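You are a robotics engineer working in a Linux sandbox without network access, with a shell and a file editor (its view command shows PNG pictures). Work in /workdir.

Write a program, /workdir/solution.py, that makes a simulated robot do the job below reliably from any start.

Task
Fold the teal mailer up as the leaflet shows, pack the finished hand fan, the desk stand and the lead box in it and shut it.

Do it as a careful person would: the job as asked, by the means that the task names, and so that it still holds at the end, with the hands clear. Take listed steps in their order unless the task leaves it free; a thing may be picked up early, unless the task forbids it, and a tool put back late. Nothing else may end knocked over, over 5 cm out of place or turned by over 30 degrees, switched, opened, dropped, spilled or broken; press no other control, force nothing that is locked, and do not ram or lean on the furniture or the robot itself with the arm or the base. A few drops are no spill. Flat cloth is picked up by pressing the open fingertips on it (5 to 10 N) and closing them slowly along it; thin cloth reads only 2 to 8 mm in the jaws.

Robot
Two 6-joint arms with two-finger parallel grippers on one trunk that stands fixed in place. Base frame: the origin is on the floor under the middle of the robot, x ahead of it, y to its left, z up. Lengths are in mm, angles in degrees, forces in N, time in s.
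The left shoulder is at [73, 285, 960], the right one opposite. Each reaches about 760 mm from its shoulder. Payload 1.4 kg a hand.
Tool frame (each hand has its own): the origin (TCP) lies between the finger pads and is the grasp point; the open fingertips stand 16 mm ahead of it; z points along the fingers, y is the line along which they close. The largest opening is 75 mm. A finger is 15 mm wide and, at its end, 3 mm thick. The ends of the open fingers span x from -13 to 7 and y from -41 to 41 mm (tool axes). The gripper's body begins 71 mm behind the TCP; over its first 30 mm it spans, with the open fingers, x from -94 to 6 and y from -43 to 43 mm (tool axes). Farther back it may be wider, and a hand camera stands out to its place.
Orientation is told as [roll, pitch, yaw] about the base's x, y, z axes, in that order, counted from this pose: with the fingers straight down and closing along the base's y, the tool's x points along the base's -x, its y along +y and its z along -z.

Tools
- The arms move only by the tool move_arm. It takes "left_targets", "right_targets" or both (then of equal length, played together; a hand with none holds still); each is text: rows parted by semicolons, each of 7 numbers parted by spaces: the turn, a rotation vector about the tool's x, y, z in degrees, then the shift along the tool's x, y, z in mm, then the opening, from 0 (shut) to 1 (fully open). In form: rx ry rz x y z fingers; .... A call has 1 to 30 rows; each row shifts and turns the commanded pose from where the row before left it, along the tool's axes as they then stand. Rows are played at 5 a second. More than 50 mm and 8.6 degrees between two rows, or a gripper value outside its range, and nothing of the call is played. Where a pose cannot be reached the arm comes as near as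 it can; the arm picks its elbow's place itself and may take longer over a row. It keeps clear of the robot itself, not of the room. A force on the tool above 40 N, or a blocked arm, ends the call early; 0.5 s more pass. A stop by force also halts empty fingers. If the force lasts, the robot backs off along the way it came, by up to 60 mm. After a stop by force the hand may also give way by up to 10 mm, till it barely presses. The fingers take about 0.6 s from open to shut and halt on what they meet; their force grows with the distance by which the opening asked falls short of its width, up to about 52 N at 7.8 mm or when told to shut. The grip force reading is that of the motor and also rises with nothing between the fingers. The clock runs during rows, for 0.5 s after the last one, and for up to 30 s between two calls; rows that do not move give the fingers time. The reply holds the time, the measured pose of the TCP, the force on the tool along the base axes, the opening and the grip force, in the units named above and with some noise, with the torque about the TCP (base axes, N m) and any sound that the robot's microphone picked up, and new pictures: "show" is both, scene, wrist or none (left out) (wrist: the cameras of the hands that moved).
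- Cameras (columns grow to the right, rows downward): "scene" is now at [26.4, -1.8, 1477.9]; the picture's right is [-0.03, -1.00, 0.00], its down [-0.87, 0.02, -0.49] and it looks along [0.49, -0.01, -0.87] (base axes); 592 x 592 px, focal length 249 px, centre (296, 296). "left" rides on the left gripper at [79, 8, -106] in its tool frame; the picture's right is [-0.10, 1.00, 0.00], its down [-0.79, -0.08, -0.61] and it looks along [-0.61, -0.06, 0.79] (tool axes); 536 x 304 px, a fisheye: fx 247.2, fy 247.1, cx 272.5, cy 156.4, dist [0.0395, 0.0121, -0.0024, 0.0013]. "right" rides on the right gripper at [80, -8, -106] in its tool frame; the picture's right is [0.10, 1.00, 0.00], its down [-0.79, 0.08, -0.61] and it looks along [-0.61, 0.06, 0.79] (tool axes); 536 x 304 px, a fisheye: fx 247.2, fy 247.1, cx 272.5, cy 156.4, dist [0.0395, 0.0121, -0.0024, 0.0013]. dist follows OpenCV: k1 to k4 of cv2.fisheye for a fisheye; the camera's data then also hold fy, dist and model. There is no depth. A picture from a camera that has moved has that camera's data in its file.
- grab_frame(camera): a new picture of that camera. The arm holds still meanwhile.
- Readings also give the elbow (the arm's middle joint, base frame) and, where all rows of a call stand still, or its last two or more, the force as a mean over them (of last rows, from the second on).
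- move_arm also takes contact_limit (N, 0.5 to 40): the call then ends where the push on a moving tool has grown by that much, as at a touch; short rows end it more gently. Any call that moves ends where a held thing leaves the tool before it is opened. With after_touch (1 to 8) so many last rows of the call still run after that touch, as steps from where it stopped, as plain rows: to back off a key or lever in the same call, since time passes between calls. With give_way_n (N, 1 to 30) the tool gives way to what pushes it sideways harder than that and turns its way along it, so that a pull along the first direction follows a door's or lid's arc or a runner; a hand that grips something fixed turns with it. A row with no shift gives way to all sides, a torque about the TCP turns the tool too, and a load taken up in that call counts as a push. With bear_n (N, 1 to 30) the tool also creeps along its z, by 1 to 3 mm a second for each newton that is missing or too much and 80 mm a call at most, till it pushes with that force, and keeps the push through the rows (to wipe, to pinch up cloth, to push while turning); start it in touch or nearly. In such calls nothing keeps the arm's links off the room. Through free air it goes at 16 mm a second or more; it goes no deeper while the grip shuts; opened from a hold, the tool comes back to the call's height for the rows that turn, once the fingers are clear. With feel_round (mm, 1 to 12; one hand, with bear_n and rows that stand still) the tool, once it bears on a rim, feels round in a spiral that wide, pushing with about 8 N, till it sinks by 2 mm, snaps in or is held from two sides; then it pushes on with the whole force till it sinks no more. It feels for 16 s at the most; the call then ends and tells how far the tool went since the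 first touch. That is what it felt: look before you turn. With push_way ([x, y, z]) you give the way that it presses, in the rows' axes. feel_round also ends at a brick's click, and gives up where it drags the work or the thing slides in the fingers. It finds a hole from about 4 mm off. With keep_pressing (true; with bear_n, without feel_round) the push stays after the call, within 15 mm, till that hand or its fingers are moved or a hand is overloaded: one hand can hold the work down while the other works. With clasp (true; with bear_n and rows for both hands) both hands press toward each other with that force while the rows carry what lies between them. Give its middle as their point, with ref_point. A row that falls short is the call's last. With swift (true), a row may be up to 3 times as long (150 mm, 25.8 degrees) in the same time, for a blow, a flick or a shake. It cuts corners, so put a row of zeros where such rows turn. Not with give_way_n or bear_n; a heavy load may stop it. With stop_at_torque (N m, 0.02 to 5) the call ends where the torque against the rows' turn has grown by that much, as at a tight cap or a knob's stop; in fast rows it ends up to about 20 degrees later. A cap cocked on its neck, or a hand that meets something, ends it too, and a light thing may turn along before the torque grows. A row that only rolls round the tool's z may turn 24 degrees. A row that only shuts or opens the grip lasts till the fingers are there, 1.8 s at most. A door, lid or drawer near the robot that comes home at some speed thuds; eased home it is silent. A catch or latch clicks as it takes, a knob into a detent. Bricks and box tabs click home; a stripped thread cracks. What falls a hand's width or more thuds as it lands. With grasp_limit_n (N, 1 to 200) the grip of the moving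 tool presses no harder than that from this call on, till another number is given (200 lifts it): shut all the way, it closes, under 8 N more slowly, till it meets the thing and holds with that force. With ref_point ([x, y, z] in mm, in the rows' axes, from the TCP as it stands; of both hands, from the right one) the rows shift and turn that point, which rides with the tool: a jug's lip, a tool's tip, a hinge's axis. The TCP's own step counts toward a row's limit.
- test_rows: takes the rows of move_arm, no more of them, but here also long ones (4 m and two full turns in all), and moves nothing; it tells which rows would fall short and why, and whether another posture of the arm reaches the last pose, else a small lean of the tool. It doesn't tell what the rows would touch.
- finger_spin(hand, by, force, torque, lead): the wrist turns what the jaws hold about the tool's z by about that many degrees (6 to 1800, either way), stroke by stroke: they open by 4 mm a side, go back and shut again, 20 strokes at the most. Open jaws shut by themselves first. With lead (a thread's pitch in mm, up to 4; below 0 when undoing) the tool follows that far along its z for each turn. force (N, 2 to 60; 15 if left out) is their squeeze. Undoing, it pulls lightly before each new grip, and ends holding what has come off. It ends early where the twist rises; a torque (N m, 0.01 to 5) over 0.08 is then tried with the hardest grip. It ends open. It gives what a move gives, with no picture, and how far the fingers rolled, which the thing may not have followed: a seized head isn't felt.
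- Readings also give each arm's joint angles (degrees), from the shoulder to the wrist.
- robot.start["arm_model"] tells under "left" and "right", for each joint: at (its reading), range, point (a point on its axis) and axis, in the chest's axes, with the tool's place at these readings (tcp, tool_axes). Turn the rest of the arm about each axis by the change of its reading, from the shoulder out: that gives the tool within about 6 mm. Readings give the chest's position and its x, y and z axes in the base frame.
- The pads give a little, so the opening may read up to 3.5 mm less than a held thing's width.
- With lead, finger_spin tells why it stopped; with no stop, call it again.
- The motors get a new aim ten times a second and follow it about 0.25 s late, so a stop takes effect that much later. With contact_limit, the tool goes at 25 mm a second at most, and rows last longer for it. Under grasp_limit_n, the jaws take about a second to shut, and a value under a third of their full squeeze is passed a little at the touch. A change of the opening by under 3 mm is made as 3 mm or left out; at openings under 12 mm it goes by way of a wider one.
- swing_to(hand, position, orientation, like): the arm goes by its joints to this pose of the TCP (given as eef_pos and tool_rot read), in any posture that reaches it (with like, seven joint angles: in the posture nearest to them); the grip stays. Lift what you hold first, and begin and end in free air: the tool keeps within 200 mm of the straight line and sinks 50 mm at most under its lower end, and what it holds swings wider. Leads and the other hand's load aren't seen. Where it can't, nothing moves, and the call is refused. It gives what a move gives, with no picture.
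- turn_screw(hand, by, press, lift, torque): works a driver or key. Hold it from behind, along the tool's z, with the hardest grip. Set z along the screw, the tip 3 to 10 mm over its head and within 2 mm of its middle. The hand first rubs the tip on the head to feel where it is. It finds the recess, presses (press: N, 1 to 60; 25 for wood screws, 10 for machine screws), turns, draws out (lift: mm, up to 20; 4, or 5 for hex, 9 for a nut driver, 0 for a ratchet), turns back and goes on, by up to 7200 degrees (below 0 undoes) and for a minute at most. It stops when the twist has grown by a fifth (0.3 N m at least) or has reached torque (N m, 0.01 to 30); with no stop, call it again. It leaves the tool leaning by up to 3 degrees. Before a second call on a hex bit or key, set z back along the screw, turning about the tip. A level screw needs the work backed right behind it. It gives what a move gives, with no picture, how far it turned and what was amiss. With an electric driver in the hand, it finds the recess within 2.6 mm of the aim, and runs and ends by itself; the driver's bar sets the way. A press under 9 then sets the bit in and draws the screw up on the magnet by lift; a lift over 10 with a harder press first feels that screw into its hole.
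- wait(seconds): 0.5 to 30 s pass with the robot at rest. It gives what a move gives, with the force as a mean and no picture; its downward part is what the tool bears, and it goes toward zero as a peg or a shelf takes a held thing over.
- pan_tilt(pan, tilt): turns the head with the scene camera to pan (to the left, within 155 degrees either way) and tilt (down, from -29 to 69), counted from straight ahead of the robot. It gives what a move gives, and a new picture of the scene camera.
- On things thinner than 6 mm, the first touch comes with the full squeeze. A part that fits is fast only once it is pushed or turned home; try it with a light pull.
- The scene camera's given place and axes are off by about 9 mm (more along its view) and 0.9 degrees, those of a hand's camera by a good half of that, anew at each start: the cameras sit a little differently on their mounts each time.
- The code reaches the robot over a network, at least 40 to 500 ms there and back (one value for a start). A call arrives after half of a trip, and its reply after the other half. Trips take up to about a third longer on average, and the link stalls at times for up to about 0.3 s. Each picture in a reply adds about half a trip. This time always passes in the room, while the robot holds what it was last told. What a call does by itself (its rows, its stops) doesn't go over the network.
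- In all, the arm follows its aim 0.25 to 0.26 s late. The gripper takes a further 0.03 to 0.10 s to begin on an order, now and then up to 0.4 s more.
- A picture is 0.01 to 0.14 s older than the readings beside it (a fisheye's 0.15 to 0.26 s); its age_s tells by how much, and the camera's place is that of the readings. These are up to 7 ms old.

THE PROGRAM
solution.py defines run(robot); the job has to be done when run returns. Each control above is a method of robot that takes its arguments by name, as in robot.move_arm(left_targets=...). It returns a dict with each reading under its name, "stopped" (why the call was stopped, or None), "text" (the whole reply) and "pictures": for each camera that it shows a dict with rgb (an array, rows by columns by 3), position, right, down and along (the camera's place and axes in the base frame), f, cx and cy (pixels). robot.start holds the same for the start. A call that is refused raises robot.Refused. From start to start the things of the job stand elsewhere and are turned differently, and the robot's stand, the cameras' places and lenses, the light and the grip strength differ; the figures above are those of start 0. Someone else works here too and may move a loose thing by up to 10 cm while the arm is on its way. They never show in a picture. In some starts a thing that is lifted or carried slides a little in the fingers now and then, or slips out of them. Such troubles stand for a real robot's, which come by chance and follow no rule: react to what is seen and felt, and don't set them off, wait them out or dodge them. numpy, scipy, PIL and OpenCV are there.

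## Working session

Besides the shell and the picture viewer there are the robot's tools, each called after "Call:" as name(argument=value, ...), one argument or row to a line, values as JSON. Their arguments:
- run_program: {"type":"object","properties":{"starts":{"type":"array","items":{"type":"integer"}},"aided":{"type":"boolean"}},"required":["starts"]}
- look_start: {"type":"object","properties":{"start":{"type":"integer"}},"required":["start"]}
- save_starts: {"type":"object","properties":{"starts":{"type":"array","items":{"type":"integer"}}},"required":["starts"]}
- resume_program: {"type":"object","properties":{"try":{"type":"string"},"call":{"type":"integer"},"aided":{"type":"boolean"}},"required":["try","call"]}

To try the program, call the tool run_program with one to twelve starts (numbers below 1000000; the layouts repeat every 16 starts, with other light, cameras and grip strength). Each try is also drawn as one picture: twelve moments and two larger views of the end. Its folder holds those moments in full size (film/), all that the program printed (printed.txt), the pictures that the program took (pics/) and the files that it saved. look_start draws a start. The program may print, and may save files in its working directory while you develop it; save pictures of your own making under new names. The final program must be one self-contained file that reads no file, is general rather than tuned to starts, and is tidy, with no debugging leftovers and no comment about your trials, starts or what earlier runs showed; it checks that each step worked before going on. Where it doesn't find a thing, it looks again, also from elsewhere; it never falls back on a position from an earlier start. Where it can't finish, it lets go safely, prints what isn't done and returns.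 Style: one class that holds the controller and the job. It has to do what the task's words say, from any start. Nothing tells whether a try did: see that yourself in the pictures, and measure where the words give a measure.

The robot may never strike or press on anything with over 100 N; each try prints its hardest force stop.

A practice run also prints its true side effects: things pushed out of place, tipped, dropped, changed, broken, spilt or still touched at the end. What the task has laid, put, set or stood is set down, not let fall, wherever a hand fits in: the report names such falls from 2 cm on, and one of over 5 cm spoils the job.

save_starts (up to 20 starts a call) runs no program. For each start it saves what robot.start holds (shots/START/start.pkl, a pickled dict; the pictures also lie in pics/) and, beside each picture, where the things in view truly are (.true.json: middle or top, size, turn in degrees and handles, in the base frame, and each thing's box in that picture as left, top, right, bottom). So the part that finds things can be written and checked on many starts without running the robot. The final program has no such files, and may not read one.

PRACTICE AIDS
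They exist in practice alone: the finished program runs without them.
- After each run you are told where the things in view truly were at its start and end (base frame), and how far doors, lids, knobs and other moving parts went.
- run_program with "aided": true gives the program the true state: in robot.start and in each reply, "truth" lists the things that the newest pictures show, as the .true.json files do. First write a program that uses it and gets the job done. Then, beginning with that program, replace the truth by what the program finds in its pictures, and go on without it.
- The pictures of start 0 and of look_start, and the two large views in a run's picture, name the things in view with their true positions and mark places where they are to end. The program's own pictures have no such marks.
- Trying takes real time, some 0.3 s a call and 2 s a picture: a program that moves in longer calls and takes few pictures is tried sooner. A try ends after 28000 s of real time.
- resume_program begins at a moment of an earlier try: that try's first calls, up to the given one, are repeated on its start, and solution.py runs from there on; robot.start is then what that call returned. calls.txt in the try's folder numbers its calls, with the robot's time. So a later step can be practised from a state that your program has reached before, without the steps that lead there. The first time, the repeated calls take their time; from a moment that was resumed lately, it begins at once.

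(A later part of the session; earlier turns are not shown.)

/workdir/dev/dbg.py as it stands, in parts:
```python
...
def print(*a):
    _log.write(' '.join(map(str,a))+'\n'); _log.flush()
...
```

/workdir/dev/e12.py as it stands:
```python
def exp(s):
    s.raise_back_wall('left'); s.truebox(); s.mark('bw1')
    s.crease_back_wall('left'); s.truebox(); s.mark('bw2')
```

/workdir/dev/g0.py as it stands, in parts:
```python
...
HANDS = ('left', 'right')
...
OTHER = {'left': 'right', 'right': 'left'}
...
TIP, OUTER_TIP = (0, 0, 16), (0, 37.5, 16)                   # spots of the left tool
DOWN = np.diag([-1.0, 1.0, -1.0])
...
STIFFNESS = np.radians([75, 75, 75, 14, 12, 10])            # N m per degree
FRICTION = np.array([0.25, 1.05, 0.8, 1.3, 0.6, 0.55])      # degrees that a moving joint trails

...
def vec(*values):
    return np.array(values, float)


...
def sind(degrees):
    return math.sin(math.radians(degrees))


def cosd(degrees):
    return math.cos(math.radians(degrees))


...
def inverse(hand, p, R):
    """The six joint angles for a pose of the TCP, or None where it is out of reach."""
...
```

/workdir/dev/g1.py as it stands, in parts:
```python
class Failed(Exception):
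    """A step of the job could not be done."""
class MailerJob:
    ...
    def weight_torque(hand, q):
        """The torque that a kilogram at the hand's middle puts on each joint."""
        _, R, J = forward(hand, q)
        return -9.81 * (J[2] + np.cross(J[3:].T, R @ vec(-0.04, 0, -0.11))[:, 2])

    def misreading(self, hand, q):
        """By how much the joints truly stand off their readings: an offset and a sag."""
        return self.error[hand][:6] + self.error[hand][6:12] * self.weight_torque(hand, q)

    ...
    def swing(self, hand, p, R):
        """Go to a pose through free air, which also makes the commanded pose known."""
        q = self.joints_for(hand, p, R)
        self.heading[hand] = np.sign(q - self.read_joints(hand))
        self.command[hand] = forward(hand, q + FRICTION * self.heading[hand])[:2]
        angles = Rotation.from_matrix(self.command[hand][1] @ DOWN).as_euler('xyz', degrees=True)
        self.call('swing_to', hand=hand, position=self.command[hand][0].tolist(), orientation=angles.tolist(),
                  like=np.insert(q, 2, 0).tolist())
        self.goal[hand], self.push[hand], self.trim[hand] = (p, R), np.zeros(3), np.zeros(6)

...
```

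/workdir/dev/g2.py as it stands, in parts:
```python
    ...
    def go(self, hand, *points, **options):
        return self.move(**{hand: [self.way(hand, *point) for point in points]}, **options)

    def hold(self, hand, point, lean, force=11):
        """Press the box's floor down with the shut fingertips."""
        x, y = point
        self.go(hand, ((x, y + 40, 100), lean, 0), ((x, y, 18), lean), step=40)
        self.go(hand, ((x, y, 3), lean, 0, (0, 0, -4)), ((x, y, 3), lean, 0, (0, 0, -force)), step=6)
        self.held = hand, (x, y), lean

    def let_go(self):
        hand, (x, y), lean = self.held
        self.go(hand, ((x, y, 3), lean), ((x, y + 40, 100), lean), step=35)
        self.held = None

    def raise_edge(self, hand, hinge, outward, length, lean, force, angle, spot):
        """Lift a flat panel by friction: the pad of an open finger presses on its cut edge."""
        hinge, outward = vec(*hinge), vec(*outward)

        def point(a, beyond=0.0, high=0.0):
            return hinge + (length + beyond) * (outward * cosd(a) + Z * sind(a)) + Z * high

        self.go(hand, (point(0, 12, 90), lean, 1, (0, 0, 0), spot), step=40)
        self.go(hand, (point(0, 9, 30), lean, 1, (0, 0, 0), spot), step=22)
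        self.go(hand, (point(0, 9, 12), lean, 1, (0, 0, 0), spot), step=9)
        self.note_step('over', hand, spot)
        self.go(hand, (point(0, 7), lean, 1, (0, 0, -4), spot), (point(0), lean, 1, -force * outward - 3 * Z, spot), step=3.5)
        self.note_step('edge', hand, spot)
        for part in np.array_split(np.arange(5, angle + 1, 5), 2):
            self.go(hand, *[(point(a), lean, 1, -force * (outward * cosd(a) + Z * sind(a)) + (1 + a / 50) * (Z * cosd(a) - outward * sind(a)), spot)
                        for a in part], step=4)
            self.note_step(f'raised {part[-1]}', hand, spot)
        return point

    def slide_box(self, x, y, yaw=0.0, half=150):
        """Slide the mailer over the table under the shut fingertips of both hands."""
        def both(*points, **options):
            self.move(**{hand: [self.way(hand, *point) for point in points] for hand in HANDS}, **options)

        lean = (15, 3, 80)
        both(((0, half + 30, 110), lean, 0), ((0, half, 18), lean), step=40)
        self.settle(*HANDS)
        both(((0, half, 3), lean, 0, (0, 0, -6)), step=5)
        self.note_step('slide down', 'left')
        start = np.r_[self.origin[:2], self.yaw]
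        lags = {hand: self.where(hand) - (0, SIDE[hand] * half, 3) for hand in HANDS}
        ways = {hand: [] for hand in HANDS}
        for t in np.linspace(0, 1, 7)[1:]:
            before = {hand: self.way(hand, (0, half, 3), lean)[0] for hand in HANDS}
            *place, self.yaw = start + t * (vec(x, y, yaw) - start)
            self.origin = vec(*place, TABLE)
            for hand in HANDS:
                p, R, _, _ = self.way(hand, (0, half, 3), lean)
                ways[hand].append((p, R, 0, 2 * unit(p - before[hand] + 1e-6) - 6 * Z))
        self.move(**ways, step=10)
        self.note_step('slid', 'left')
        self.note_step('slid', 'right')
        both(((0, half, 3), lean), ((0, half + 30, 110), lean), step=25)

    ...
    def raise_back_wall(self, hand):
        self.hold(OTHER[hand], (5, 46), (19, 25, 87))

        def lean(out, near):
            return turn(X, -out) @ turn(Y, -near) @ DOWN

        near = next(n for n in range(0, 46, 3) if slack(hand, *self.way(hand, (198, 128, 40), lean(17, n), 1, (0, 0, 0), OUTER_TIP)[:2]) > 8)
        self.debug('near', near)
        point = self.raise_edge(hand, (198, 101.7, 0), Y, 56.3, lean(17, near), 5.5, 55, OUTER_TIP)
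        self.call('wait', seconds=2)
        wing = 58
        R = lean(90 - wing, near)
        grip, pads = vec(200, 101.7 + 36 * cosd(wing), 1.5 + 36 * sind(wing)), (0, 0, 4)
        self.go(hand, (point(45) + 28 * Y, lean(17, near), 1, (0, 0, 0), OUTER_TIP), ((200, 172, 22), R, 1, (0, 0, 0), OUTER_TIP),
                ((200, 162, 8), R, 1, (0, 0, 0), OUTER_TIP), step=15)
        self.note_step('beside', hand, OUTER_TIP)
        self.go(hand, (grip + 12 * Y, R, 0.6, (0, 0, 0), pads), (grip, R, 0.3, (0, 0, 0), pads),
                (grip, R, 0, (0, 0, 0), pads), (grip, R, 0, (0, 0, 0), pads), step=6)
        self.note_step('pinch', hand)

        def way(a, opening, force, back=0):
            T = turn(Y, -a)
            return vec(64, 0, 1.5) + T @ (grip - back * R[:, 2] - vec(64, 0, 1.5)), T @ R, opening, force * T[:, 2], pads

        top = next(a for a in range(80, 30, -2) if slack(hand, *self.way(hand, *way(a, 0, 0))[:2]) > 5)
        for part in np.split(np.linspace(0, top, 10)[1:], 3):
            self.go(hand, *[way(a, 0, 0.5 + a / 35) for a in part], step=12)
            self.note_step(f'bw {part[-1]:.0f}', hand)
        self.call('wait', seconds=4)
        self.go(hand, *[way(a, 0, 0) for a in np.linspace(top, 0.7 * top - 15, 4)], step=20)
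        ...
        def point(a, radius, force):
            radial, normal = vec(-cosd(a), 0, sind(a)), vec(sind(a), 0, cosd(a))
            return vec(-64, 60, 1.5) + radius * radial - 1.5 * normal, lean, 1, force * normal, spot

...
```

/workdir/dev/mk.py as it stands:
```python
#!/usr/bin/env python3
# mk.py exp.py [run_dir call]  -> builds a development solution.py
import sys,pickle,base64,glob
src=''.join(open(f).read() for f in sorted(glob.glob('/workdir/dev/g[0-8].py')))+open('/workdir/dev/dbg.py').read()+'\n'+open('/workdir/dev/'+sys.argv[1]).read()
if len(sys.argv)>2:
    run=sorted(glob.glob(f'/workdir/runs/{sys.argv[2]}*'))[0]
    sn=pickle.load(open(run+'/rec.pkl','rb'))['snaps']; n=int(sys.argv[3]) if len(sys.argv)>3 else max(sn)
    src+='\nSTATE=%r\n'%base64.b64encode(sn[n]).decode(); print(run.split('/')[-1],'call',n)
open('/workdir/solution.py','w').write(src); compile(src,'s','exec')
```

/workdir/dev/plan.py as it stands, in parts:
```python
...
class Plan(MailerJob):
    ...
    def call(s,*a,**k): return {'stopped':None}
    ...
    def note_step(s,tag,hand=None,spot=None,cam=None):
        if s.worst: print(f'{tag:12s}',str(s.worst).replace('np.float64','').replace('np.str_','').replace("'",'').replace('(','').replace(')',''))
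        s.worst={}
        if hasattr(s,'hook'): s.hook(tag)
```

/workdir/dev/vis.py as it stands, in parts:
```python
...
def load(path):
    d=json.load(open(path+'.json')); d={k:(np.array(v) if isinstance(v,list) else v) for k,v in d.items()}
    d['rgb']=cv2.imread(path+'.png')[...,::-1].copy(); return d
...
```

Call:
resume_program(
  try="017_start0",
  call=34,
  aided=true,
)

```text
start 0: the program ran to its end; ended at 131 s after 49 calls; force stops 0; side effects: none; picture: runs/024_start0/film.png
truly, at the start (base frame, mm): teal mailer middle [402.0, -107.0, 741.0], turned -88.0 degrees; finished hand fan middle [641.0, 224.0, 762.0], turned 95.0 degrees; teal mailer inside top [406.0, -107.0, 743.0], turned -88.0 degrees; desk stand middle [478.0, -407.0, 753.0], turned -51.0 degrees; lead box middle [575.0, -397.0, 751.0], turned 175.0 degrees; teal mailer left front ear middle [303.0, 29.0, 741.0], turned to -0.0 degrees (shut 90.0, open 0.0); teal mailer front wall middle [306.0, -109.0, 741.0], turned to 0.0 degrees (shut 90.0, open 0.0); teal mailer left outer wall middle [398.0, 39.0, 741.0], turned to 0.0 degrees (shut 90.0, open 0.0); teal mailer left wall top middle [397.0, 75.0, 741.0], turned to 0.0 degrees (shut 90.0, open 0.0); teal mailer left inner wall middle [396.0, 110.0, 741.0], turned to 0.0 degrees (shut 90.0, open 0.0); teal mailer left back ear middle [493.0, 35.0, 741.0], turned to 0.0 degrees (shut 90.0, open 0.0); folded orange t-shirt middle [510.0, -624.0, 769.0], turned -89.0 degrees; teal mailer right front ear middle [311.0, -248.0, 741.0], turned to -0.0 degrees (shut 90.0, open 0.0); folded orange t-shirt middle [516.0, -632.0, 749.0], turned -91.0 degrees; teal mailer back wall middle [499.0, -104.0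, 741.0], turned to -0.0 degrees (shut 90.0, open 0.0); teal mailer right outer wall middle [406.0, -253.0, 741.0], turned to 0.0 degrees (shut 90.0, open 0.0)
truly, at the end (base frame, mm): teal mailer middle [396.0, -56.0, 742.0], turned -90.0 degrees; finished hand fan middle [645.0, 210.0, 762.0], turned 102.0 degrees; teal mailer inside top [400.0, -56.0, 743.0], turned -90.0 degrees; lead box middle [575.0, -397.0, 751.0], turned 175.0 degrees; teal mailer right front ear middle [301.0, -195.0, 742.0], turned to 0.0 degrees (shut 90.0, open 0.0); teal mailer right outer wall middle [396.0, -202.0, 742.0], turned to 0.0 degrees (shut 90.0, open 0.0); teal mailer right wall top middle [396.0, -238.0, 742.0], turned to 0.4 degrees (shut 90.0, open 0.0); teal mailer left inner wall middle [395.0, 161.0, 742.0], turned to -0.0 degrees (shut 90.0, open 0.0); teal mailer right inner wall middle [396.0, -274.0, 742.0], turned to -0.0 degrees (shut 90.0, open 0.0); teal mailer left wall top middle [395.0, 125.0, 742.0], turned to 0.5 degrees (shut 90.0, open 0.0); teal mailer front wall middle [299.0, -57.0, 742.0], turned to 0.0 degrees (shut 90.0, open 0.0); teal mailer left back ear middle [491.0, 83.0, 742.0], turned to 0.0 degrees (shut 90.0, open 0.0); teal mailer left outer wall middle [395.0, 90.0, 742.0], turned to 0.0 degrees (shut 90.0, open 0.0); teal mailer right back ear middle [491.0, -195.0, 742.0], turned to 0.0 degrees (shut 90.0, open 0.0); teal mailer back wall middle [492.0, -56.0, 742.0], turned to 0.0 degrees (shut 90.0, open 0.0); teal mailer left lid wing middle [588.0, 70.0, 742.0], turned to 0.0 degrees (shut 90.0, open 0.0)
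truly, parts that move: teal mailer left front ear turns from 90 (shut) to 0 (open) degrees: -0 at the start, -0 to -0 on the way, 0 at the end; teal mailer front wall turns from 90 (shut) to 0 (open) degrees: 0 at the start, 0 to 0 on the way, 0 at the end; teal mailer left outer wall turns from 90 (shut) to 0 (open) degrees: 0 at the start, 0 to 0 on the way, 0 at the end; teal mailer left wall top turns from 90 (shut) to 0 (open) degrees: 0 at the start, 0 to 0.6 on the way, 0.5 at the end; teal mailer left inner wall turns from 90 (shut) to 0 (open) degrees: 0 at the start, 0 to 0 on the way, -0 at the end; teal mailer left back ear turns from 90 (shut) to 0 (open) degrees: 0 at the start, 0 to 0 on the way, 0 at the end; teal mailer right front ear turns from 90 (shut) to 0 (open) degrees: -0 at the start, -0 to -0 on the way, 0 at the end; teal mailer back wall turns from 90 (shut) to 0 (open) degrees: -0 at the start, -0 to 1.1 on the way, 0 at the end
```

```bash
cd /workdir && cat runs/024*/log.txt
```

```text
near 21
[40 63s] over: l [199.9 163.3  18.8] e=[ 1.9 -3.7  6.8] r=0.5 F=[ 0.  -1.3  0.4] o=74.6 | box 392 -56 741 1 0 
[42 66s] edge: l [195.7 156.4   6.4] e=[-2.3 -1.6  6.4] r=0.9 F=[-4.1  6.6  3.9] o=75.0 | box 392 -56 741 1 0 
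[44 70s] raised 30: l [201.1 151.   18.4] e=[ 3.1  0.6 -9.8] r=0.9 F=[ 0.8  5.6 -1.7] o=75.0 | box 394 -57 741 0 0 lwing=8
[46 73s] raised 55: l [180.  108.4  27.9] e=[-18.  -25.6 -18.2] r=4.0 F=[-3.7  2.  -0.1] o=74.6 | box 395 -57 741 0 0 
[49 78s] beside: l [202.4 163.   14.6] e=[2.4 1.  6.6] r=1.3 F=[-4.3  1.1  1.5] o=74.6 | box 395 -57 741 0 0 
[51 81s] pinch: l [204.2 113.6  28.5] e=[-0.1 -1.2  6. ] r=0.5 F=[-4.3  1.3  0.1] o=0.0 | box 395 -57 741 0 0 
[53 83s] bw 21: l [186.  111.1  71.6] e=[-1.9 -3.8  0.9] r=1.4 F=[ 3.1 -1.  -1.7] o=0.0 | box 395 -57 741 0 0 
[55 86s] bw 41: l [152.5 109.  109.5] e=[-3.  -5.8 -0.4] r=1.9 F=[ 1.7 -1.1 -1. ] o=0.0 | box 395 -57 741 0 0 
[57 88s] bw 62: l [105.5 106.5 131.1] e=[-5.8 -8.3 -4.2] r=2.6 F=[0.7 0.2 1.3] o=0.0 | box 395 -57 741 0 0 
[60 95s] back: l [180.6 112.1  94.6] e=[ 3.2 -2.7  7.9] r=1.6 F=[-3.2  1.4  1.2] o=0.0 | box 395 -57 741 0 0 
[63 100s] let go: l [ 57.7 229.7 133. ] e=[-2.3 -0.3  3. ] r=0.8 F=[-3.9 -0.3 -0.8] o=38.0 | box 395 -57 741 0 0 
== MARK bw1 call 63 t 100.1
[67 108s] under: l [137.4  85.3  30.2] e=[ 1.5 -2.7 11. ] r=1.8 F=[-3.3  0.4  1.3] o=0.0 | box 395 -57 741 0 0 
[69 110s] bw 45: l [112.3  85.8  47.8] e=[-5.1 -2.2 -4.9] r=2.0 F=[-0.1  0.2 -0.9] o=0.0 | box 395 -56 741 0 0 
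[71 112s] bw 75: l [69.7 84.3 68.4] e=[-14.9  -3.7  -4.2] r=4.0 F=[ 2.9 -0.4 -0.6] o=0.0 | box 395 -56 741 0 0 
[73 115s] bw 105: l [26.2 87.8 54.5] e=[-20.7  -0.2 -16.5] r=5.2 F=[ 2.1 -0.4 -0.9] o=0.0 | box 396 -56 741 0 0 
[75 116s] bw 132: l [ 0.4 92.5 29.2] e=[-19.7   4.5 -23.3] r=5.0 F=[ 2.5  0.7 -1.7] o=0.0 | box 396 -56 741 0 0 
[77 118s] bw 143: l [-2.  93.8 20.7] e=[-14.2   5.8 -21.7] r=4.5 F=[ 2.7  0.2 -1.4] o=0.0 | box 396 -56 741 0 0 
[80 125s] pressed: l [-8.8 97.9  9.3] e=[-21.    9.9 -33.1] r=7.0 F=[0.7 0.2 0.4] o=0.0 | box 396 -56 741 0 0 
[83 131s] back wall: l [ 57.4 268.3 100.6] e=[-2.6 -1.7  0.6] r=1.1 F=[ 3.6  1.3 -0.6] o=0.0 | box 396 -56 742 0 0 
== MARK bw2 call 83 t 131.0
== MARK end call 83 t 131.0
```

```bash
cd /workdir && cat > dev/fitf.py <<'E'
exec(open('/workdir/dev/g0.py').read()+open('/workdir/dev/g1.py').read())
import pickle,glob
np.set_printoptions(precision=2,suppress=True,linewidth=200)
def rp(r,h):
    return vec(*r[h+'_eef_pos']),Rotation.from_euler('xyz',r[h+'_tool_rot'],degrees=True).as_matrix()@DOWN
D={}
for f in sorted(glob.glob('/workdir/runs/0*/rec.pkl')):
    try: rec=pickle.load(open(f,'rb'))['rec']
    except Exception: continue
    st=f.split('start')[1].split('/')[0]
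    for c in rec:
        if c['control']!='move_arm' or 'heading' not in c or c['r']['stopped']: continue
        for h in HANDS:
            if h+'_targets' not in c['args'] or np.any(c['push'][h]): continue
            p,R=rp(c['r'],h)
            if p[2]<775: continue
            q=inverse(h,p,R); qc=inverse(h,*c['cmd'][h])
            if q is None or qc is None: continue
            D.setdefault((st,h),[]).append((q,qc-q,c['heading'][h].copy(),MailerJob.weight_torque(h,q),p))
for k,v in D.items():
    q,lag,hd,w,p=map(np.array,zip(*v)); print(k,len(v))
    for j in range(6):
        m=np.abs(hd[:,j])>0.99
        A=np.c_[hd[m,j],hd[m,j]*np.abs(w[m,j]),np.ones(m.sum()),w[m,j]] if j in(1,2,3) else np.c_[hd[m,j],np.ones(m.sum())]
        x=np.linalg.lstsq(A,lag[m,j],rcond=None)[0]; res=lag[m,j]-A@x
        print('  j',j,m.sum(),x,'res',round(res.std(),2),'now',round((lag[m,j]-FRICTION[j]*hd[m,j]).std(),2),'w',w[m,j].min().round(1),w[m,j].max().round(1))
E
python3 dev/fitf.py
```

```text
('15', 'left') 48
  j 0 48 [0.27 0.05] res 0.24 now 0.24 w -0.0 -0.0
  j 1 46 [0.74 0.13 0.11 0.  ] res 0.4 now 0.44 w 2.3 4.6
  j 2 48 [ 0.37  0.19 -0.57  0.11] res 1.07 now 1.08 w 1.5 2.6
  j 3 46 [ 0.91  1.51 -0.21  1.19] res 0.74 now 0.79 w -0.3 0.4
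  j 4 44 [ 0.79 -0.19] res 0.61 now 0.64 w -0.2 0.4
  j 5 48 [ 1.03 -0.18] res 0.71 now 0.86 w -0.0 0.0
('15', 'right') 30
  j 0 30 [ 0.2  -0.09] res 0.17 now 0.18 w -0.0 -0.0
  j 1 30 [-0.03  0.33  1.06 -0.35] res 0.19 now 0.28 w 2.3 4.2
  j 2 28 [ 0.92  0.01  0.24 -0.11] res 0.29 now 0.32 w 1.6 2.5
  j 3 30 [ 0.94  2.15 -0.03  2.2 ] res 0.45 now 0.57 w -0.4 0.5
  j 4 22 [0.96 0.09] res 0.54 now 0.65 w -0.1 0.3
  j 5 30 [ 0.81 -0.13] res 0.44 now 0.51 w -0.0 0.0
('0', 'left') 71
  j 0 63 [ 0.27 -0.11] res 0.18 now 0.18 w -0.0 -0.0
  j 1 70 [ 0.51  0.21  0.88 -0.24] res 0.44 now 0.57 w 2.3 5.3
  j 2 70 [-0.8   0.66 -0.53  0.15] res 0.58 now 0.59 w 2.0 2.9
  j 3 71 [ 1.23  0.7  -0.08  0.4 ] res 0.67 now 0.71 w -0.2 1.0
  j 4 51 [ 0.67 -0.1 ] res 0.52 now 0.52 w -0.2 0.3
  j 5 62 [ 0.87 -0.23] res 0.53 now 0.62 w -0.0 0.0
('0', 'right') 18
  j 0 18 [ 0.11 -0.2 ] res 0.52 now 0.54 w -0.0 -0.0
  j 1 18 [ 0.01  0.36 -0.11 -0.05] res 0.35 now 0.41 w 2.2 4.4
  j 2 18 [ 2.76 -0.63 -2.65  1.06] res 2.75 now 2.82 w 1.7 2.7
  j 3 18 [ 3.11 -1.99  0.92  3.1 ] res 5.87 now 6.02 w -0.5 0.7
  j 4 18 [ 1.29 -0.21] res 1.56 now 1.71 w -0.2 0.3
  j 5 17 [ 0.89 -0.03] res 0.38 now 0.46 w -0.0 0.0
('10', 'left') 15
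  j 0 15 [0.35 0.01] res 0.15 now 0.18 w -0.0 -0.0
  j 1 15 [ 0.2   0.3   0.35 -0.16] res 0.26 now 0.41 w 2.2 4.3
  j 2 15 [ 2.07 -0.43  0.63 -0.25] res 0.36 now 0.52 w 1.8 2.5
  j 3 15 [0.24 2.66 0.34 1.01] res 0.46 now 0.7 w -0.4 0.5
  j 4 15 [ 0.98 -0.06] res 0.45 now 0.58 w -0.2 0.2
  j 5 11 [1.12 0.17] res 0.41 now 0.6 w -0.0 0.0
('10', 'right') 15
  j 0 14 [0.42 0.25] res 0.47 now 0.5 w -0.0 -0.0
  j 1 15 [-0.    0.3   0.88 -0.35] res 1.05 now 1.12 w 2.3 4.9
  j 2 15 [ 2.6  -0.05  0.08 -0.65] res 4.87 now 5.14 w 1.9 2.8
  j 3 15 [ 4.32 -7.9   1.72 -0.66] res 6.08 now 6.43 w -0.1 0.4
  j 4 13 [ 1.3  -0.22] res 1.58 now 1.73 w -0.3 0.3
  j 5 15 [1.31 0.34] res 0.64 now 0.92 w -0.0 0.0
('5', 'left') 10
  j 0 10 [ 0.32 -0.03] res 0.12 now 0.14 w -0.0 -0.0
  j 1 9 [-0.29  0.42 -0.23  0.02] res 0.07 now 0.17 w 2.3 3.8
  j 2 10 [ 0.34  0.25 -1.23  0.52] res 0.08 now 0.17 w 1.6 2.5
  j 3 10 [ 0.78 -4.52  0.09 -5.13] res 0.35 now 0.59 w -0.3 0.4
  j 4 10 [0.95 0.06] res 0.48 now 0.59 w -0.1 0.3
  j 5 10 [ 1.04 -0.19] res 0.49 now 0.66 w -0.0 0.0
('5', 'right') 11
  j 0 11 [ 0.12 -1.3 ] res 2.61 now 2.61 w -0.0 -0.0
  j 1 11 [-0.2   0.22  1.4  -0.13] res 1.78 now 1.84 w 2.3 4.2
  j 2 9 [ 58.01 -23.44 -58.32  23.94] res 8.58 now 10.99 w 1.9 2.6
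  j 3 10 [-3.22 82.41 -0.06 66.73] res 13.64 now 20.1 w -0.1 0.4
  j 4 11 [ 3.66 -2.54] res 7.19 now 7.77 w -0.2 0.3
  j 5 11 [ 0.24 -1.78] res 2.45 now 2.47 w -0.0 0.0
('4', 'left') 8
  j 0 8 [0.71 0.4 ] res 1.12 now 1.21 w 0.0 0.0
  j 1 8 [20.31 -5.57 20.99 -6.15] res 5.16 now 8.4 w 2.0 4.1
  j 2 7 [ 0.65  0.12 -0.55  0.11] res 0.36 now 0.37 w 1.5 2.4
  j 3 8 [-2.64 32.78 -0.9  10.3 ] res 4.34 now 6.53 w -0.4 0.7
  j 4 8 [1.33 0.37] res 0.75 now 1.05 w -0.2 0.3
  j 5 8 [1.52 0.4 ] res 0.89 now 1.3 w -0.0 0.0
('4', 'right') 10
  j 0 10 [ 0.45 -0.09] res 0.26 now 0.33 w -0.0 -0.0
  j 1 9 [ 0.14  0.26 -0.11  0.03] res 0.14 now 0.24 w 1.7 3.4
  j 2 10 [-2.98  1.69  3.63 -1.69] res 0.15 now 0.34 w 1.6 2.8
  j 3 10 [0.51 4.38 0.48 2.27] res 0.45 now 0.68 w -0.1 0.4
  j 4 10 [0.87 0.13] res 0.4 now 0.48 w -0.2 0.3
  j 5 10 [ 1.21 -0.13] res 0.52 now 0.8 w -0.0 0.0
```

```bash
cd /workdir && python3 - <<'E'
s=open('dev/g0.py').read()
s=s.replace("FRICTION = np.array([0.25, 1.05, 0.8, 1.3, 0.6, 0.55])      # degrees that a moving joint trails",
"FRICTION = np.array([[0.27, 0.2, 0.15, 1.1, 0.75, 0.9],      # degrees that a moving joint trails,\n                     [0, 0.26, 0.32, 1.0, 0, 0]])           # and how that grows with its load")
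open('dev/g0.py','w').write(s)
s=open('dev/g1.py').read()
s=s.replace("q + FRICTION * self.heading[hand]","q + self.trail(hand, q)")
s=s.replace("""    def misreading(self, hand, q):""","""    def trail(self, hand, q):
        \"\"\"By how much friction holds each joint back from its command.\"\"\"
        return (FRICTION[0] + FRICTION[1] * np.abs(self.weight_torque(hand, q))) * self.heading[hand]

    def misreading(self, hand, q):""")
open('dev/g1.py','w').write(s)
s=open('dev/g2.py').read()
s=s.replace("""        self.hold(OTHER[hand], (5, 46), (19, 25, 87))

        def lean""","""        self.hold(OTHER[hand], (190, 50), (25, 15, 60))

        def lean""")
s=s.replace("lean(17, near), 5.5, 55, OUTER_TIP)\n        self.call('wait', seconds=2)","lean(17, near), 8, 55, OUTER_TIP)\n        self.call('wait', seconds=2)")
s=s.replace("""        self.note_step('pinch', hand)
""","""        self.note_step('pinch', hand)
        self.let_go()
        self.hold(OTHER[hand], (5, 46), (19, 25, 87))
""")
open('dev/g2.py','w').write(s)
E
cat > dev/t.py <<'E'
exec(open('/workdir/dev/plan.py').read())
p=Plan((391,-57,1)); p.skip=('base','lid','lwing'); p.raise_back_wall('left')
E
head -5 dev/sim.py; python3 dev/t.py
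```

```text
import sys,glob,json,pickle
exec(''.join(open(f).read() for f in sorted(glob.glob('/workdir/dev/g[0-8].py'))))
from scipy.spatial import ConvexHull,cKDTree
np.set_printoptions(precision=1,suppress=True,linewidth=200)
def boxv(x,y,z): return np.array([[a,b,c] for a in x for b in y for c in z],float)
near 18
over         {arms: 79, f-root, f+root, slack: 16, l, 198, 134, 100, deck: 107, f+, l, box: 10.9, f+, llw, l, 198, 131, 22, low: 53, r}
edge         {arms: 71, f-root, f+root, slack: 26, l, 198, 122, 10, deck: 257, fore, l, box: 0.8, f+, llw, l, 198, 122, 10, low: 42, l}
raised 30    {arms: 64, f-root, plate, slack: 21, l, 198, 114, 39, deck: 258, fore, l, box: 1.5, f+, llw, l, 198, 121, 15, low: 47, l}
raised 55    {arms: 47, f-, f+root, slack: 13, l, 198, 98, 57, deck: 258, fore, l, box: 26.4, f+, llw, l, 198, 111, 43, low: 74, l}
beside       {arms: 82, f-, f+root, slack: 25, l, 198, 133, 50, deck: 270, fore, l, box: 4.7, f+, llw, l, 200, 130, 27, low: 42, l}
pinch        {arms: 106, plate, f+root, slack: 35, l, 203, 114, 22, deck: 264, fore, l, box: 4.3, f+, llw, l, 203, 126, 22, low: 44, l}
bw 21        {arms: 106, plate, f+root, slack: 34, r, 190, -90, 100, deck: 114, l4, r, box: 32.3, f+, llw, l, 200, 114, 39, low: 43, r}
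bw 43        {arms: 120, -, f+, slack: 46, l, 152, 114, 111, deck: 178, l4, l, box: 60, f+, -, l, 176, 114, 86, low: 67, l}
bw 64        {arms: 107, plate, f-root, slack: 6, l, 106, 114, 136, deck: 83, l4, l, box: 37.7, cam, lwt, l, 106, 114, 136, low: 41, l}
back         {arms: 107, plate, f-root, slack: 6, l, 106, 114, 136, deck: 83, l4, l, box: 37.7, cam, lwt, l, 106, 114, 136, low: 41, l}
let go       {arms: 120, -, f+, slack: 30, l, 60, 230, 130, deck: 114, l4, r, box: 45.2, f+, fw, r, 5, -45, 3, low: 43, r}
```

```bash
cd /workdir && sed -i 's/(190, 50), (25, 15, 60)/(190, 70), (25, 15, 60)/' dev/g2.py && python3 dev/mk.py e12.py 017 34
```

```text
017_start0 call 34
```

Call:
resume_program(
  try="017_start0",
  call=34,
  aided=true,
)

```text
start 0: the program ran to its end; ended at 137 s after 52 calls; force stops 0; side effects: none; picture: runs/025_start0/film.png
truly, at the start (base frame, mm): teal mailer middle [402.0, -107.0, 741.0], turned -88.0 degrees; finished hand fan middle [641.0, 224.0, 762.0], turned 95.0 degrees; teal mailer inside top [406.0, -107.0, 743.0], turned -88.0 degrees; desk stand middle [478.0, -407.0, 753.0], turned -51.0 degrees; lead box middle [575.0, -397.0, 751.0], turned 175.0 degrees; teal mailer left front ear middle [303.0, 29.0, 741.0], turned to -0.0 degrees (shut 90.0, open 0.0); teal mailer front wall middle [306.0, -109.0, 741.0], turned to 0.0 degrees (shut 90.0, open 0.0); teal mailer left outer wall middle [398.0, 39.0, 741.0], turned to 0.0 degrees (shut 90.0, open 0.0); teal mailer left wall top middle [397.0, 75.0, 741.0], turned to 0.0 degrees (shut 90.0, open 0.0); teal mailer left inner wall middle [396.0, 110.0, 741.0], turned to 0.0 degrees (shut 90.0, open 0.0); teal mailer left back ear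 middle [493.0, 35.0, 741.0], turned to 0.0 degrees (shut 90.0, open 0.0); folded orange t-shirt middle [510.0, -624.0, 769.0], turned -89.0 degrees; teal mailer right front ear middle [311.0, -248.0, 741.0], turned to -0.0 degrees (shut 90.0, open 0.0); folded orange t-shirt middle [516.0, -632.0, 749.0], turned -91.0 degrees; teal mailer back wall middle [499.0, -104.0, 741.0], turned to -0.0 degrees (shut 90.0, open 0.0); teal mailer right outer wall middle [406.0, -253.0, 741.0], turned to 0.0 degrees (shut 90.0, open 0.0)
truly, at the end (base frame, mm): teal mailer middle [391.0, -61.0, 742.0], turned -88.0 degrees; finished hand fan middle [641.0, 224.0, 762.0], turned 95.0 degrees; teal mailer inside top [395.0, -60.0, 743.0], turned -88.0 degrees; lead box middle [575.0, -397.0, 751.0], turned 175.0 degrees; teal mailer right front ear middle [301.0, -203.0, 742.0], turned to 0.0 degrees (shut 90.0, open 0.0); teal mailer right outer wall middle [397.0, -206.0, 742.0], turned to 0.0 degrees (shut 90.0, open 0.0); teal mailer right wall top middle [398.0, -242.0, 742.0], turned to 0.4 degrees (shut 90.0, open 0.0); teal mailer left inner wall middle [382.0, 156.0, 742.0], turned to -0.0 degrees (shut 90.0, open 0.0); teal mailer right inner wall middle [400.0, -278.0, 742.0], turned to -0.0 degrees (shut 90.0, open 0.0); teal mailer left wall top middle [383.0, 121.0, 742.0], turned to 0.5 degrees (shut 90.0, open 0.0); teal mailer front wall middle [294.0, -65.0, 742.0], turned to 0.0 degrees (shut 90.0, open 0.0); teal mailer left back ear middle [480.0, 82.0, 742.0], turned to 0.0 degrees (shut 90.0, open 0.0); teal mailer right back ear middle [492.0, -195.0, 742.0], turned to 0.1 degrees (shut 90.0, open 0.0); teal mailer left outer wall middle [384.0, 85.0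, 742.0], turned to 0.0 degrees (shut 90.0, open 0.0); teal mailer back wall middle [487.0, -57.0, 742.0], turned to -0.0 degrees (shut 90.0, open 0.0); teal mailer left lid wing middle [578.0, 74.0, 743.0], turned to 4.5 degrees (shut 90.0, open 0.0)
truly, parts that move: teal mailer left front ear turns from 90 (shut) to 0 (open) degrees: -0 at the start, -0 to -0 on the way, 0 at the end; teal mailer front wall turns from 90 (shut) to 0 (open) degrees: 0 at the start, 0 to 0 on the way, 0 at the end; teal mailer left outer wall turns from 90 (shut) to 0 (open) degrees: 0 at the start, 0 to 0 on the way, 0 at the end; teal mailer left wall top turns from 90 (shut) to 0 (open) degrees: 0 at the start, 0 to 0.6 on the way, 0.5 at the end; teal mailer left inner wall turns from 90 (shut) to 0 (open) degrees: 0 at the start, 0 to 0 on the way, -0 at the end; teal mailer left back ear turns from 90 (shut) to 0 (open) degrees: 0 at the start, 0 to 0 on the way, 0 at the end; teal mailer right front ear turns from 90 (shut) to 0 (open) degrees: -0 at the start, -0 to -0 on the way, 0 at the end; teal mailer back wall turns from 90 (shut) to 0 (open) degrees: -0 at the start, -0 to -0 on the way, -0 at the end
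```

```bash
cd /workdir && cat runs/025*/log.txt
```

```text
near 21
[40 63s] over: l [198.1 164.5  13.3] e=[ 0.1 -2.5  1.3] r=0.8 F=[0.7 0.2 1.4] o=74.6 | box 391 -57 742 1 0 
[42 67s] edge: l [195.8 155.2   6.4] e=[-2.2 -2.8  6.4] r=0.7 F=[-6.2  8.8  5.4] o=75.0 | box 391 -57 742 1 0 
[44 70s] raised 30: l [197.2 153.5  17.1] e=[ -0.8   3.1 -11.1] r=1.5 F=[ 0.3  8.  -1.3] o=75.0 | box 391 -57 742 1 0 lwing=10
[46 72s] raised 55: l [196.9 150.2  24.7] e=[ -1.1  16.2 -21.4] r=3.6 F=[-3.5  9.3  0.6] o=75.0 | box 390 -59 742 2 0 lwing=18
[49 77s] beside: l [204.7 163.2  11.2] e=[4.7 1.2 3.2] r=1.4 F=[-3.9  1.5  0.2] o=74.6 | box 390 -61 742 2 0 lwing=5
[51 80s] pinch: l [202.3 114.8  23.2] e=[-2.  -0.   0.6] r=1.5 F=[-3.4  1.2  0.3] o=0.0 | box 390 -61 742 2 0 lwing=4
[56 88s] bw 21: l [187.6 110.4  76. ] e=[-0.2 -4.5  5.3] r=0.6 F=[ 2.9 -0.8 -0.5] o=0.0 | box 390 -61 741 2 0 lwing=4
[58 91s] bw 41: l [154.  108.9 113.3] e=[-1.5 -6.   3.3] r=1.3 F=[ 2.  -0.2 -1.4] o=0.0 | box 390 -61 741 2 0 lwing=4
[60 93s] bw 62: l [108.5 107.9 138.9] e=[-2.8 -6.9  3.7] r=1.7 F=[1.3 0.2 1.2] o=0.0 | box 390 -61 741 2 0 lwing=4
[63 100s] back: l [183.4 111.9  95. ] e=[ 5.9 -2.9  8.3] r=2.0 F=[-3.1  1.1  1.6] o=0.0 | box 390 -61 741 2 0 lwing=4
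[66 106s] let go: l [ 57.7 229.2 132.3] e=[-2.3 -0.8  2.3] r=0.5 F=[-3.4 -0.9  0.4] o=38.0 | box 390 -61 741 2 0 lwing=4
== MARK bw1 call 66 t 105.6
[70 114s] under: l [132.2  86.8  18.7] e=[-3.7 -1.2 -0.5] r=0.7 F=[-4.2 -0.2  1.4] o=0.0 | box 390 -61 741 2 0 lwing=4
[72 116s] bw 45: l [115.7  85.2  52.9] e=[-1.7 -2.8  0.1] r=1.2 F=[-0.8 -0.6 -1.7] o=0.0 | box 390 -61 741 2 0 lwing=4
[74 118s] bw 75: l [71.7 84.9 70.2] e=[-12.9  -3.1  -2.4] r=3.5 F=[ 3.8 -1.  -0.9] o=0.0 | box 390 -61 741 2 0 lwing=4
[76 120s] bw 105: l [26.4 88.4 56.2] e=[-20.6   0.4 -14.8] r=5.3 F=[ 2.4  0.1 -1.5] o=0.0 | box 390 -61 741 2 0 
[78 122s] bw 132: l [ 2.2 93.8 31.8] e=[-17.9   5.8 -20.7] r=5.3 F=[ 2.7 -0.2 -1.8] o=0.0 | box 391 -61 741 2 0 
[80 124s] bw 143: l [-1.  94.8 21.3] e=[-13.2   6.8 -21.1] r=4.2 F=[1.3 0.9 1.3] o=0.0 | box 391 -61 741 2 0 
[83 130s] pressed: l [-8.8 99.2  7.5] e=[-21.   11.2 -35. ] r=7.0 F=[0.8 0.7 2.9] o=0.0 | box 391 -61 741 2 0 
[86 137s] back wall: l [ 57.5 269.1 102.1] e=[-2.5 -0.9  2.1] r=0.9 F=[ 3.6  0.9 -0.4] o=0.0 | box 391 -61 742 2 0 lwing=4
== MARK bw2 call 86 t 136.6
== MARK end call 86 t 136.6
```

```bash
cd /workdir && python3 - <<'E'
s=open('dev/g2.py').read()
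a=s.index("        for part in np.array_split(np.arange(5, angle + 1, 5), 2):"); b=s.index("        return point\n")
s=s[:a]+"""        for part in np.array_split(np.arange(4, angle + 1, 4), 3):
            self.go(hand, *[(point(a), lean, 1, -np.interp(a, (0, angle), force) * outward + Z * min(a / 8, lift), spot)
                            for a in part], step=4)
            self.note_step(f'raised {part[-1]}', hand, spot)
"""+s[b:]
s=s.replace("def raise_edge(self, hand, hinge, outward, length, lean, force, angle, spot):","def raise_edge(self, hand, hinge, outward, length, lean, force, lift, angle, spot):")
s=s.replace("-force * outward - 3 * Z","-force[0] * outward - 3 * Z")
s=s.replace("lean(17, near), 8, 55, OUTER_TIP)","lean(17, near), (7, 2.5), 1.0, 48, OUTER_TIP)")
s=s.replace("""        self.note_step('pinch', hand)
""","""        self.note_step('pinch', hand)
        if self.reading[hand + '_opening'] < 1:
            raise Failed('no wing')
""")
open('dev/g2.py','w').write(s)
E
python3 dev/mk.py e12.py 017 34
```

```text
017_start0 call 34
```

Call:
resume_program(
  try="017_start0",
  call=34,
  aided=true,
)

```text
start 0: the program ran to its end; ended at 81 s after 19 calls; force stops 0; side effects: fan box lid is still touched; picture: runs/026_start0/film.png
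truly, at the start (base frame, mm): teal mailer middle [402.0, -107.0, 741.0], turned -88.0 degrees; finished hand fan middle [641.0, 224.0, 762.0], turned 95.0 degrees; teal mailer inside top [406.0, -107.0, 743.0], turned -88.0 degrees; desk stand middle [478.0, -407.0, 753.0], turned -51.0 degrees; lead box middle [575.0, -397.0, 751.0], turned 175.0 degrees; teal mailer left front ear middle [303.0, 29.0, 741.0], turned to -0.0 degrees (shut 90.0, open 0.0); teal mailer front wall middle [306.0, -109.0, 741.0], turned to 0.0 degrees (shut 90.0, open 0.0); teal mailer left outer wall middle [398.0, 39.0, 741.0], turned to 0.0 degrees (shut 90.0, open 0.0); teal mailer left wall top middle [397.0, 75.0, 741.0], turned to 0.0 degrees (shut 90.0, open 0.0); teal mailer left inner wall middle [396.0, 110.0, 741.0], turned to 0.0 degrees (shut 90.0, open 0.0); teal mailer left back ear middle [493.0, 35.0, 741.0], turned to 0.0 degrees (shut 90.0, open 0.0); folded orange t-shirt middle [510.0, -624.0, 769.0], turned -89.0 degrees; teal mailer right front ear middle [311.0, -248.0, 741.0], turned to -0.0 degrees (shut 90.0, open 0.0); folded orange t-shirt middle [516.0, -632.0, 749.0], turned -91.0 degrees; teal mailer back wall middle [499.0, -104.0, 741.0], turned to -0.0 degrees (shut 90.0, open 0.0); teal mailer right outer wall middle [406.0, -253.0, 741.0], turned to 0.0 degrees (shut 90.0, open 0.0)
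truly, at the end (base frame, mm): teal mailer middle [391.0, -57.0, 742.0], turned -89.0 degrees; finished hand fan middle [641.0, 224.0, 762.0], turned 95.0 degrees; teal mailer inside top [395.0, -56.0, 743.0], turned -89.0 degrees; lead box middle [575.0, -397.0, 751.0], turned 175.0 degrees; teal mailer left lid wing middle [581.0, 74.0, 743.0], turned to 3.4 degrees (shut 90.0, open 0.0); teal mailer right lid wing middle [587.0, -178.0, 742.0], turned to 0.2 degrees (shut 90.0, open 0.0); teal mailer lid middle [583.0, -52.0, 741.0], turned to 0.0 degrees (shut 90.0, open 0.0); teal mailer left back ear middle [483.0, 84.0, 742.0], turned to 0.0 degrees (shut 90.0, open 0.0); teal mailer right back ear middle [490.0, -193.0, 742.0], turned to 0.1 degrees (shut 90.0, open 0.0); teal mailer back wall middle [488.0, -54.0, 741.0], turned to -0.0 degrees (shut 90.0, open 0.0); teal mailer tuck flap middle [674.0, -50.0, 741.0], turned to 0.1 degrees (shut 90.0, open 0.0); teal mailer right outer wall middle [395.0, -203.0, 742.0], turned to 0.0 degrees (shut 90.0, open 0.0); teal mailer left outer wall middle [388.0, 89.0, 742.0], turned to -0.0 degrees (shut 90.0, open 0.0); teal mailer left wall top middle [387.0, 125.0, 742.0], turned to 0.6 degrees (shut 90.0, open 0.0); teal mailer right wall top middle [395.0, -238.0, 742.0], turned to 0.4 degrees (shut 90.0, open 0.0); teal mailer left inner wall middle [386.0, 161.0, 742.0], turned to -0.0 degrees (shut 90.0, open 0.0)
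truly, parts that move: teal mailer left front ear turns from 90 (shut) to 0 (open) degrees: -0 at the start, -0 to -0 on the way, 0 at the end; teal mailer front wall turns from 90 (shut) to 0 (open) degrees: 0 at the start, 0 to 0 on the way, 0 at the end; teal mailer left outer wall turns from 90 (shut) to 0 (open) degrees: 0 at the start, 0 to 0 on the way, -0 at the end; teal mailer left wall top turns from 90 (shut) to 0 (open) degrees: 0 at the start, 0 to 0.6 on the way, 0.6 at the end; teal mailer left inner wall turns from 90 (shut) to 0 (open) degrees: 0 at the start, 0 to 0 on the way, -0 at the end; teal mailer left back ear turns from 90 (shut) to 0 (open) degrees: 0 at the start, 0 to 0 on the way, 0 at the end; teal mailer right front ear turns from 90 (shut) to 0 (open) degrees: -0 at the start, -0 to -0 on the way, 0 at the end; teal mailer back wall turns from 90 (shut) to 0 (open) degrees: -0 at the start, -0 to -0 on the way, -0 at the end
```

```bash
cd /workdir && cat runs/026*/log.txt
```

```text
near 21
[40 63s] over: l [197.6 164.1  12.6] e=[-0.4 -2.9  0.6] r=0.6 F=[ 0.1 -1.3  0.4] o=74.6 | box 391 -57 742 1 0 
[42 67s] edge: l [195.9 155.7   6.4] e=[-2.1 -2.3  6.4] r=0.9 F=[-4.3  8.2  5. ] o=75.0 | box 391 -57 742 1 0 
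[44 69s] raised 16: l [197.7 154.5  18. ] e=[-0.3 -1.3  2.5] r=0.7 F=[-0.3  5.8 -2. ] o=75.0 | box 391 -57 742 1 0 lwing=10
[46 71s] raised 32: l [198.8 151.7  28.4] e=[ 0.8  2.2 -1.4] r=1.0 F=[-1.4  4.2 -1.1] o=75.0 | box 391 -57 742 1 0 lwing=3
[48 73s] raised 48: l [190.1 119.1  35.3] e=[ -7.9 -20.2  -6.5] r=2.6 F=[-2.9  1.3  0.6] o=74.6 | box 391 -57 742 1 0 lwing=3
[51 78s] beside: l [202.9 162.7  11.1] e=[2.9 0.7 3.1] r=1.3 F=[-3.7  1.   0.8] o=74.6 | box 391 -57 742 1 0 lwing=3
[53 81s] pinch: l [202.1 114.7  23.6] e=[-2.2 -0.1  1. ] r=1.2 F=[-3.8  1.3 -0.3] o=0.0 | box 391 -57 742 1 0 lwing=3
EXC Failed('no wing') ['run:694', 'exp:700', 'raise_back_wall:591']
== MARK end call 53 t 80.7
```

```bash
cd /workdir && python3 - <<'E'
s=open('dev/g2.py').read()
a=s.index("    def raise_edge("); b=s.index("    def slide_box(")
s=s[:a]+'''    def land(self, hand, point, lean, opening, spot, force=4):
        """Bring a spot of the tool down on what lies at a point, slowly at the end."""
        point, free = vec(*point), (0, 0, 0)
        self.go(hand, (point + 28 * Z, lean, opening, free, spot), step=22)
        self.go(hand, (point + 11 * Z, lean, opening, free, spot), step=9)
        self.go(hand, (point, lean, opening, (0, 0, -force), spot), step=3.5)

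    def pry(self, hand, hinge, outward, length, lean, force, spot):
        """Bend a flat panel up by friction on its cut edge, so that it stays a little off the table."""
        hinge, outward = vec(*hinge), vec(*outward)

        def way(a, push, beyond=0.0):
            return hinge + (length + beyond) * (outward * cosd(a) + Z * sind(a)), lean, 1, push, spot

        self.land(hand, way(0, 0, 8)[0], lean, 1, spot)
        self.go(hand, way(0, -force * outward - 3 * Z), step=3.5)
        self.go(hand, *[way(a, -force * (1 - a / 120) * outward + Z * min(a / 8, 1.5)) for a in range(4, 29, 4)], step=4)
        self.note_step('pried', hand, spot)
        self.call('wait', seconds=1)
        self.go(hand, way(20, -0.5 * force * outward), way(12, (0, 0, 0), 12), step=6)
        self.note_step('left', hand, spot)

'''+s[b:]
a=s.index("        point = self.raise_edge(hand, (198"); b=s.index("        self.note_step('pinch', hand)")
s=s[:a]+'''        self.go(hand, ((198, 170, 90), lean(17, near), 1, (0, 0, 0), OUTER_TIP), step=40)
        self.pry(hand, (202, 101.7, 0), Y, 56.3, lean(17, near), 8, OUTER_TIP)
        wing = 58
        R = lean(90 - wing, near)
        grip, pads, tip = vec(200, 101.7 + 36 * cosd(wing), 1.5 + 36 * sind(wing)), (0, 0, 4), (0, 15, 16)
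        self.land(hand, (204, 166, 0), R, 0.4, tip)
        self.go(hand, ((204, 156, 0), R, 0.4, (0, -2, -3), tip), ((204, 151, 14), R, 0.4, (0, -2, 0), tip), step=3.5)
        self.note_step('scoop', hand, tip)
        self.go(hand, (grip, R, 0.4, (0, 0, 0), pads), (grip, R, 0, (0, 0, 0), pads), (grip, R, 0, (0, 0, 0), pads), step=6)
'''+s[b:]
open('dev/g2.py','w').write(s)
E
python3 dev/mk.py e12.py 017 34
```

```text
017_start0 call 34
```

Call:
resume_program(
  try="017_start0",
  call=34,
  aided=true,
)

```text
start 0: the program ran to its end; ended at 141 s after 54 calls; force stops 0; side effects: none; picture: runs/027_start0/film.png
truly, at the start (base frame, mm): teal mailer middle [402.0, -107.0, 741.0], turned -88.0 degrees; finished hand fan middle [641.0, 224.0, 762.0], turned 95.0 degrees; teal mailer inside top [406.0, -107.0, 743.0], turned -88.0 degrees; desk stand middle [478.0, -407.0, 753.0], turned -51.0 degrees; lead box middle [575.0, -397.0, 751.0], turned 175.0 degrees; teal mailer left front ear middle [303.0, 29.0, 741.0], turned to -0.0 degrees (shut 90.0, open 0.0); teal mailer front wall middle [306.0, -109.0, 741.0], turned to 0.0 degrees (shut 90.0, open 0.0); teal mailer left outer wall middle [398.0, 39.0, 741.0], turned to 0.0 degrees (shut 90.0, open 0.0); teal mailer left wall top middle [397.0, 75.0, 741.0], turned to 0.0 degrees (shut 90.0, open 0.0); teal mailer left inner wall middle [396.0, 110.0, 741.0], turned to 0.0 degrees (shut 90.0, open 0.0); teal mailer left back ear middle [493.0, 35.0, 741.0], turned to 0.0 degrees (shut 90.0, open 0.0); folded orange t-shirt middle [510.0, -624.0, 769.0], turned -89.0 degrees; teal mailer right front ear middle [311.0, -248.0, 741.0], turned to -0.0 degrees (shut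 90.0, open 0.0); folded orange t-shirt middle [516.0, -632.0, 749.0], turned -91.0 degrees; teal mailer back wall middle [499.0, -104.0, 741.0], turned to -0.0 degrees (shut 90.0, open 0.0); teal mailer right outer wall middle [406.0, -253.0, 741.0], turned to 0.0 degrees (shut 90.0, open 0.0)
truly, at the end (base frame, mm): teal mailer middle [381.0, -78.0, 742.0], turned -82.0 degrees; finished hand fan middle [651.0, 208.0, 762.0], turned 105.0 degrees; teal mailer inside top [385.0, -78.0, 743.0], turned -82.0 degrees; lead box middle [575.0, -397.0, 751.0], turned 175.0 degrees; teal mailer right front ear middle [307.0, -229.0, 743.0], turned to 1.3 degrees (shut 90.0, open 0.0); teal mailer right outer wall middle [402.0, -223.0, 742.0], turned to 0.4 degrees (shut 90.0, open 0.0); teal mailer right wall top middle [407.0, -258.0, 742.0], turned to 0.4 degrees (shut 90.0, open 0.0); teal mailer front wall middle [286.0, -92.0, 742.0], turned to 1.3 degrees (shut 90.0, open 0.0); teal mailer left lid wing middle [539.0, 67.0, 804.0], turned to 36.9 degrees (shut 90.0, open 0.0); teal mailer right inner wall middle [412.0, -293.0, 743.0], turned to -0.0 degrees (shut 90.0, open 0.0); teal mailer left back ear middle [453.0, 72.0, 754.0], turned to 0.4 degrees (shut 90.0, open 0.0); teal mailer left inner wall middle [350.0, 137.0, 742.0], turned to -0.0 degrees (shut 90.0, open 0.0); teal mailer right back ear middle [493.0, -202.0, 754.0], turned to -0.0 degrees (shut 90.0, open 0.0); teal mailer left wall top middle [355.0, 102.0, 742.0], turned to 0.4 degrees (shut 90.0, open 0.0); teal mailer back wall middle [474.0, -65.0, 754.0], turned to 22.9 degrees (shut 90.0, open 0.0); teal mailer left outer wall middle [360.0, 66.0, 742.0], turned to 0.0 degrees (shut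 90.0, open 0.0)
truly, parts that move: teal mailer left front ear turns from 90 (shut) to 0 (open) degrees: -0 at the start, -0 to -0 on the way, 0 at the end; teal mailer front wall turns from 90 (shut) to 0 (open) degrees: 0 at the start, 0 to 1.3 on the way, 1.3 at the end; teal mailer left outer wall turns from 90 (shut) to 0 (open) degrees: 0 at the start, -0.1 to 0.1 on the way, 0 at the end; teal mailer left wall top turns from 90 (shut) to 0 (open) degrees: 0 at the start, 0 to 0.6 on the way, 0.4 at the end; teal mailer left inner wall turns from 90 (shut) to 0 (open) degrees: 0 at the start, 0 to 0 on the way, -0 at the end; teal mailer left back ear turns from 90 (shut) to 0 (open) degrees: 0 at the start, 0 to 0.4 on the way, 0.4 at the end; teal mailer right front ear turns from 90 (shut) to 0 (open) degrees: -0 at the start, -0 to 2.5 on the way, 1.3 at the end; teal mailer back wall turns from 90 (shut) to 0 (open) degrees: -0 at the start, -0.1 to 51.5 on the way, 22.9 at the end
```

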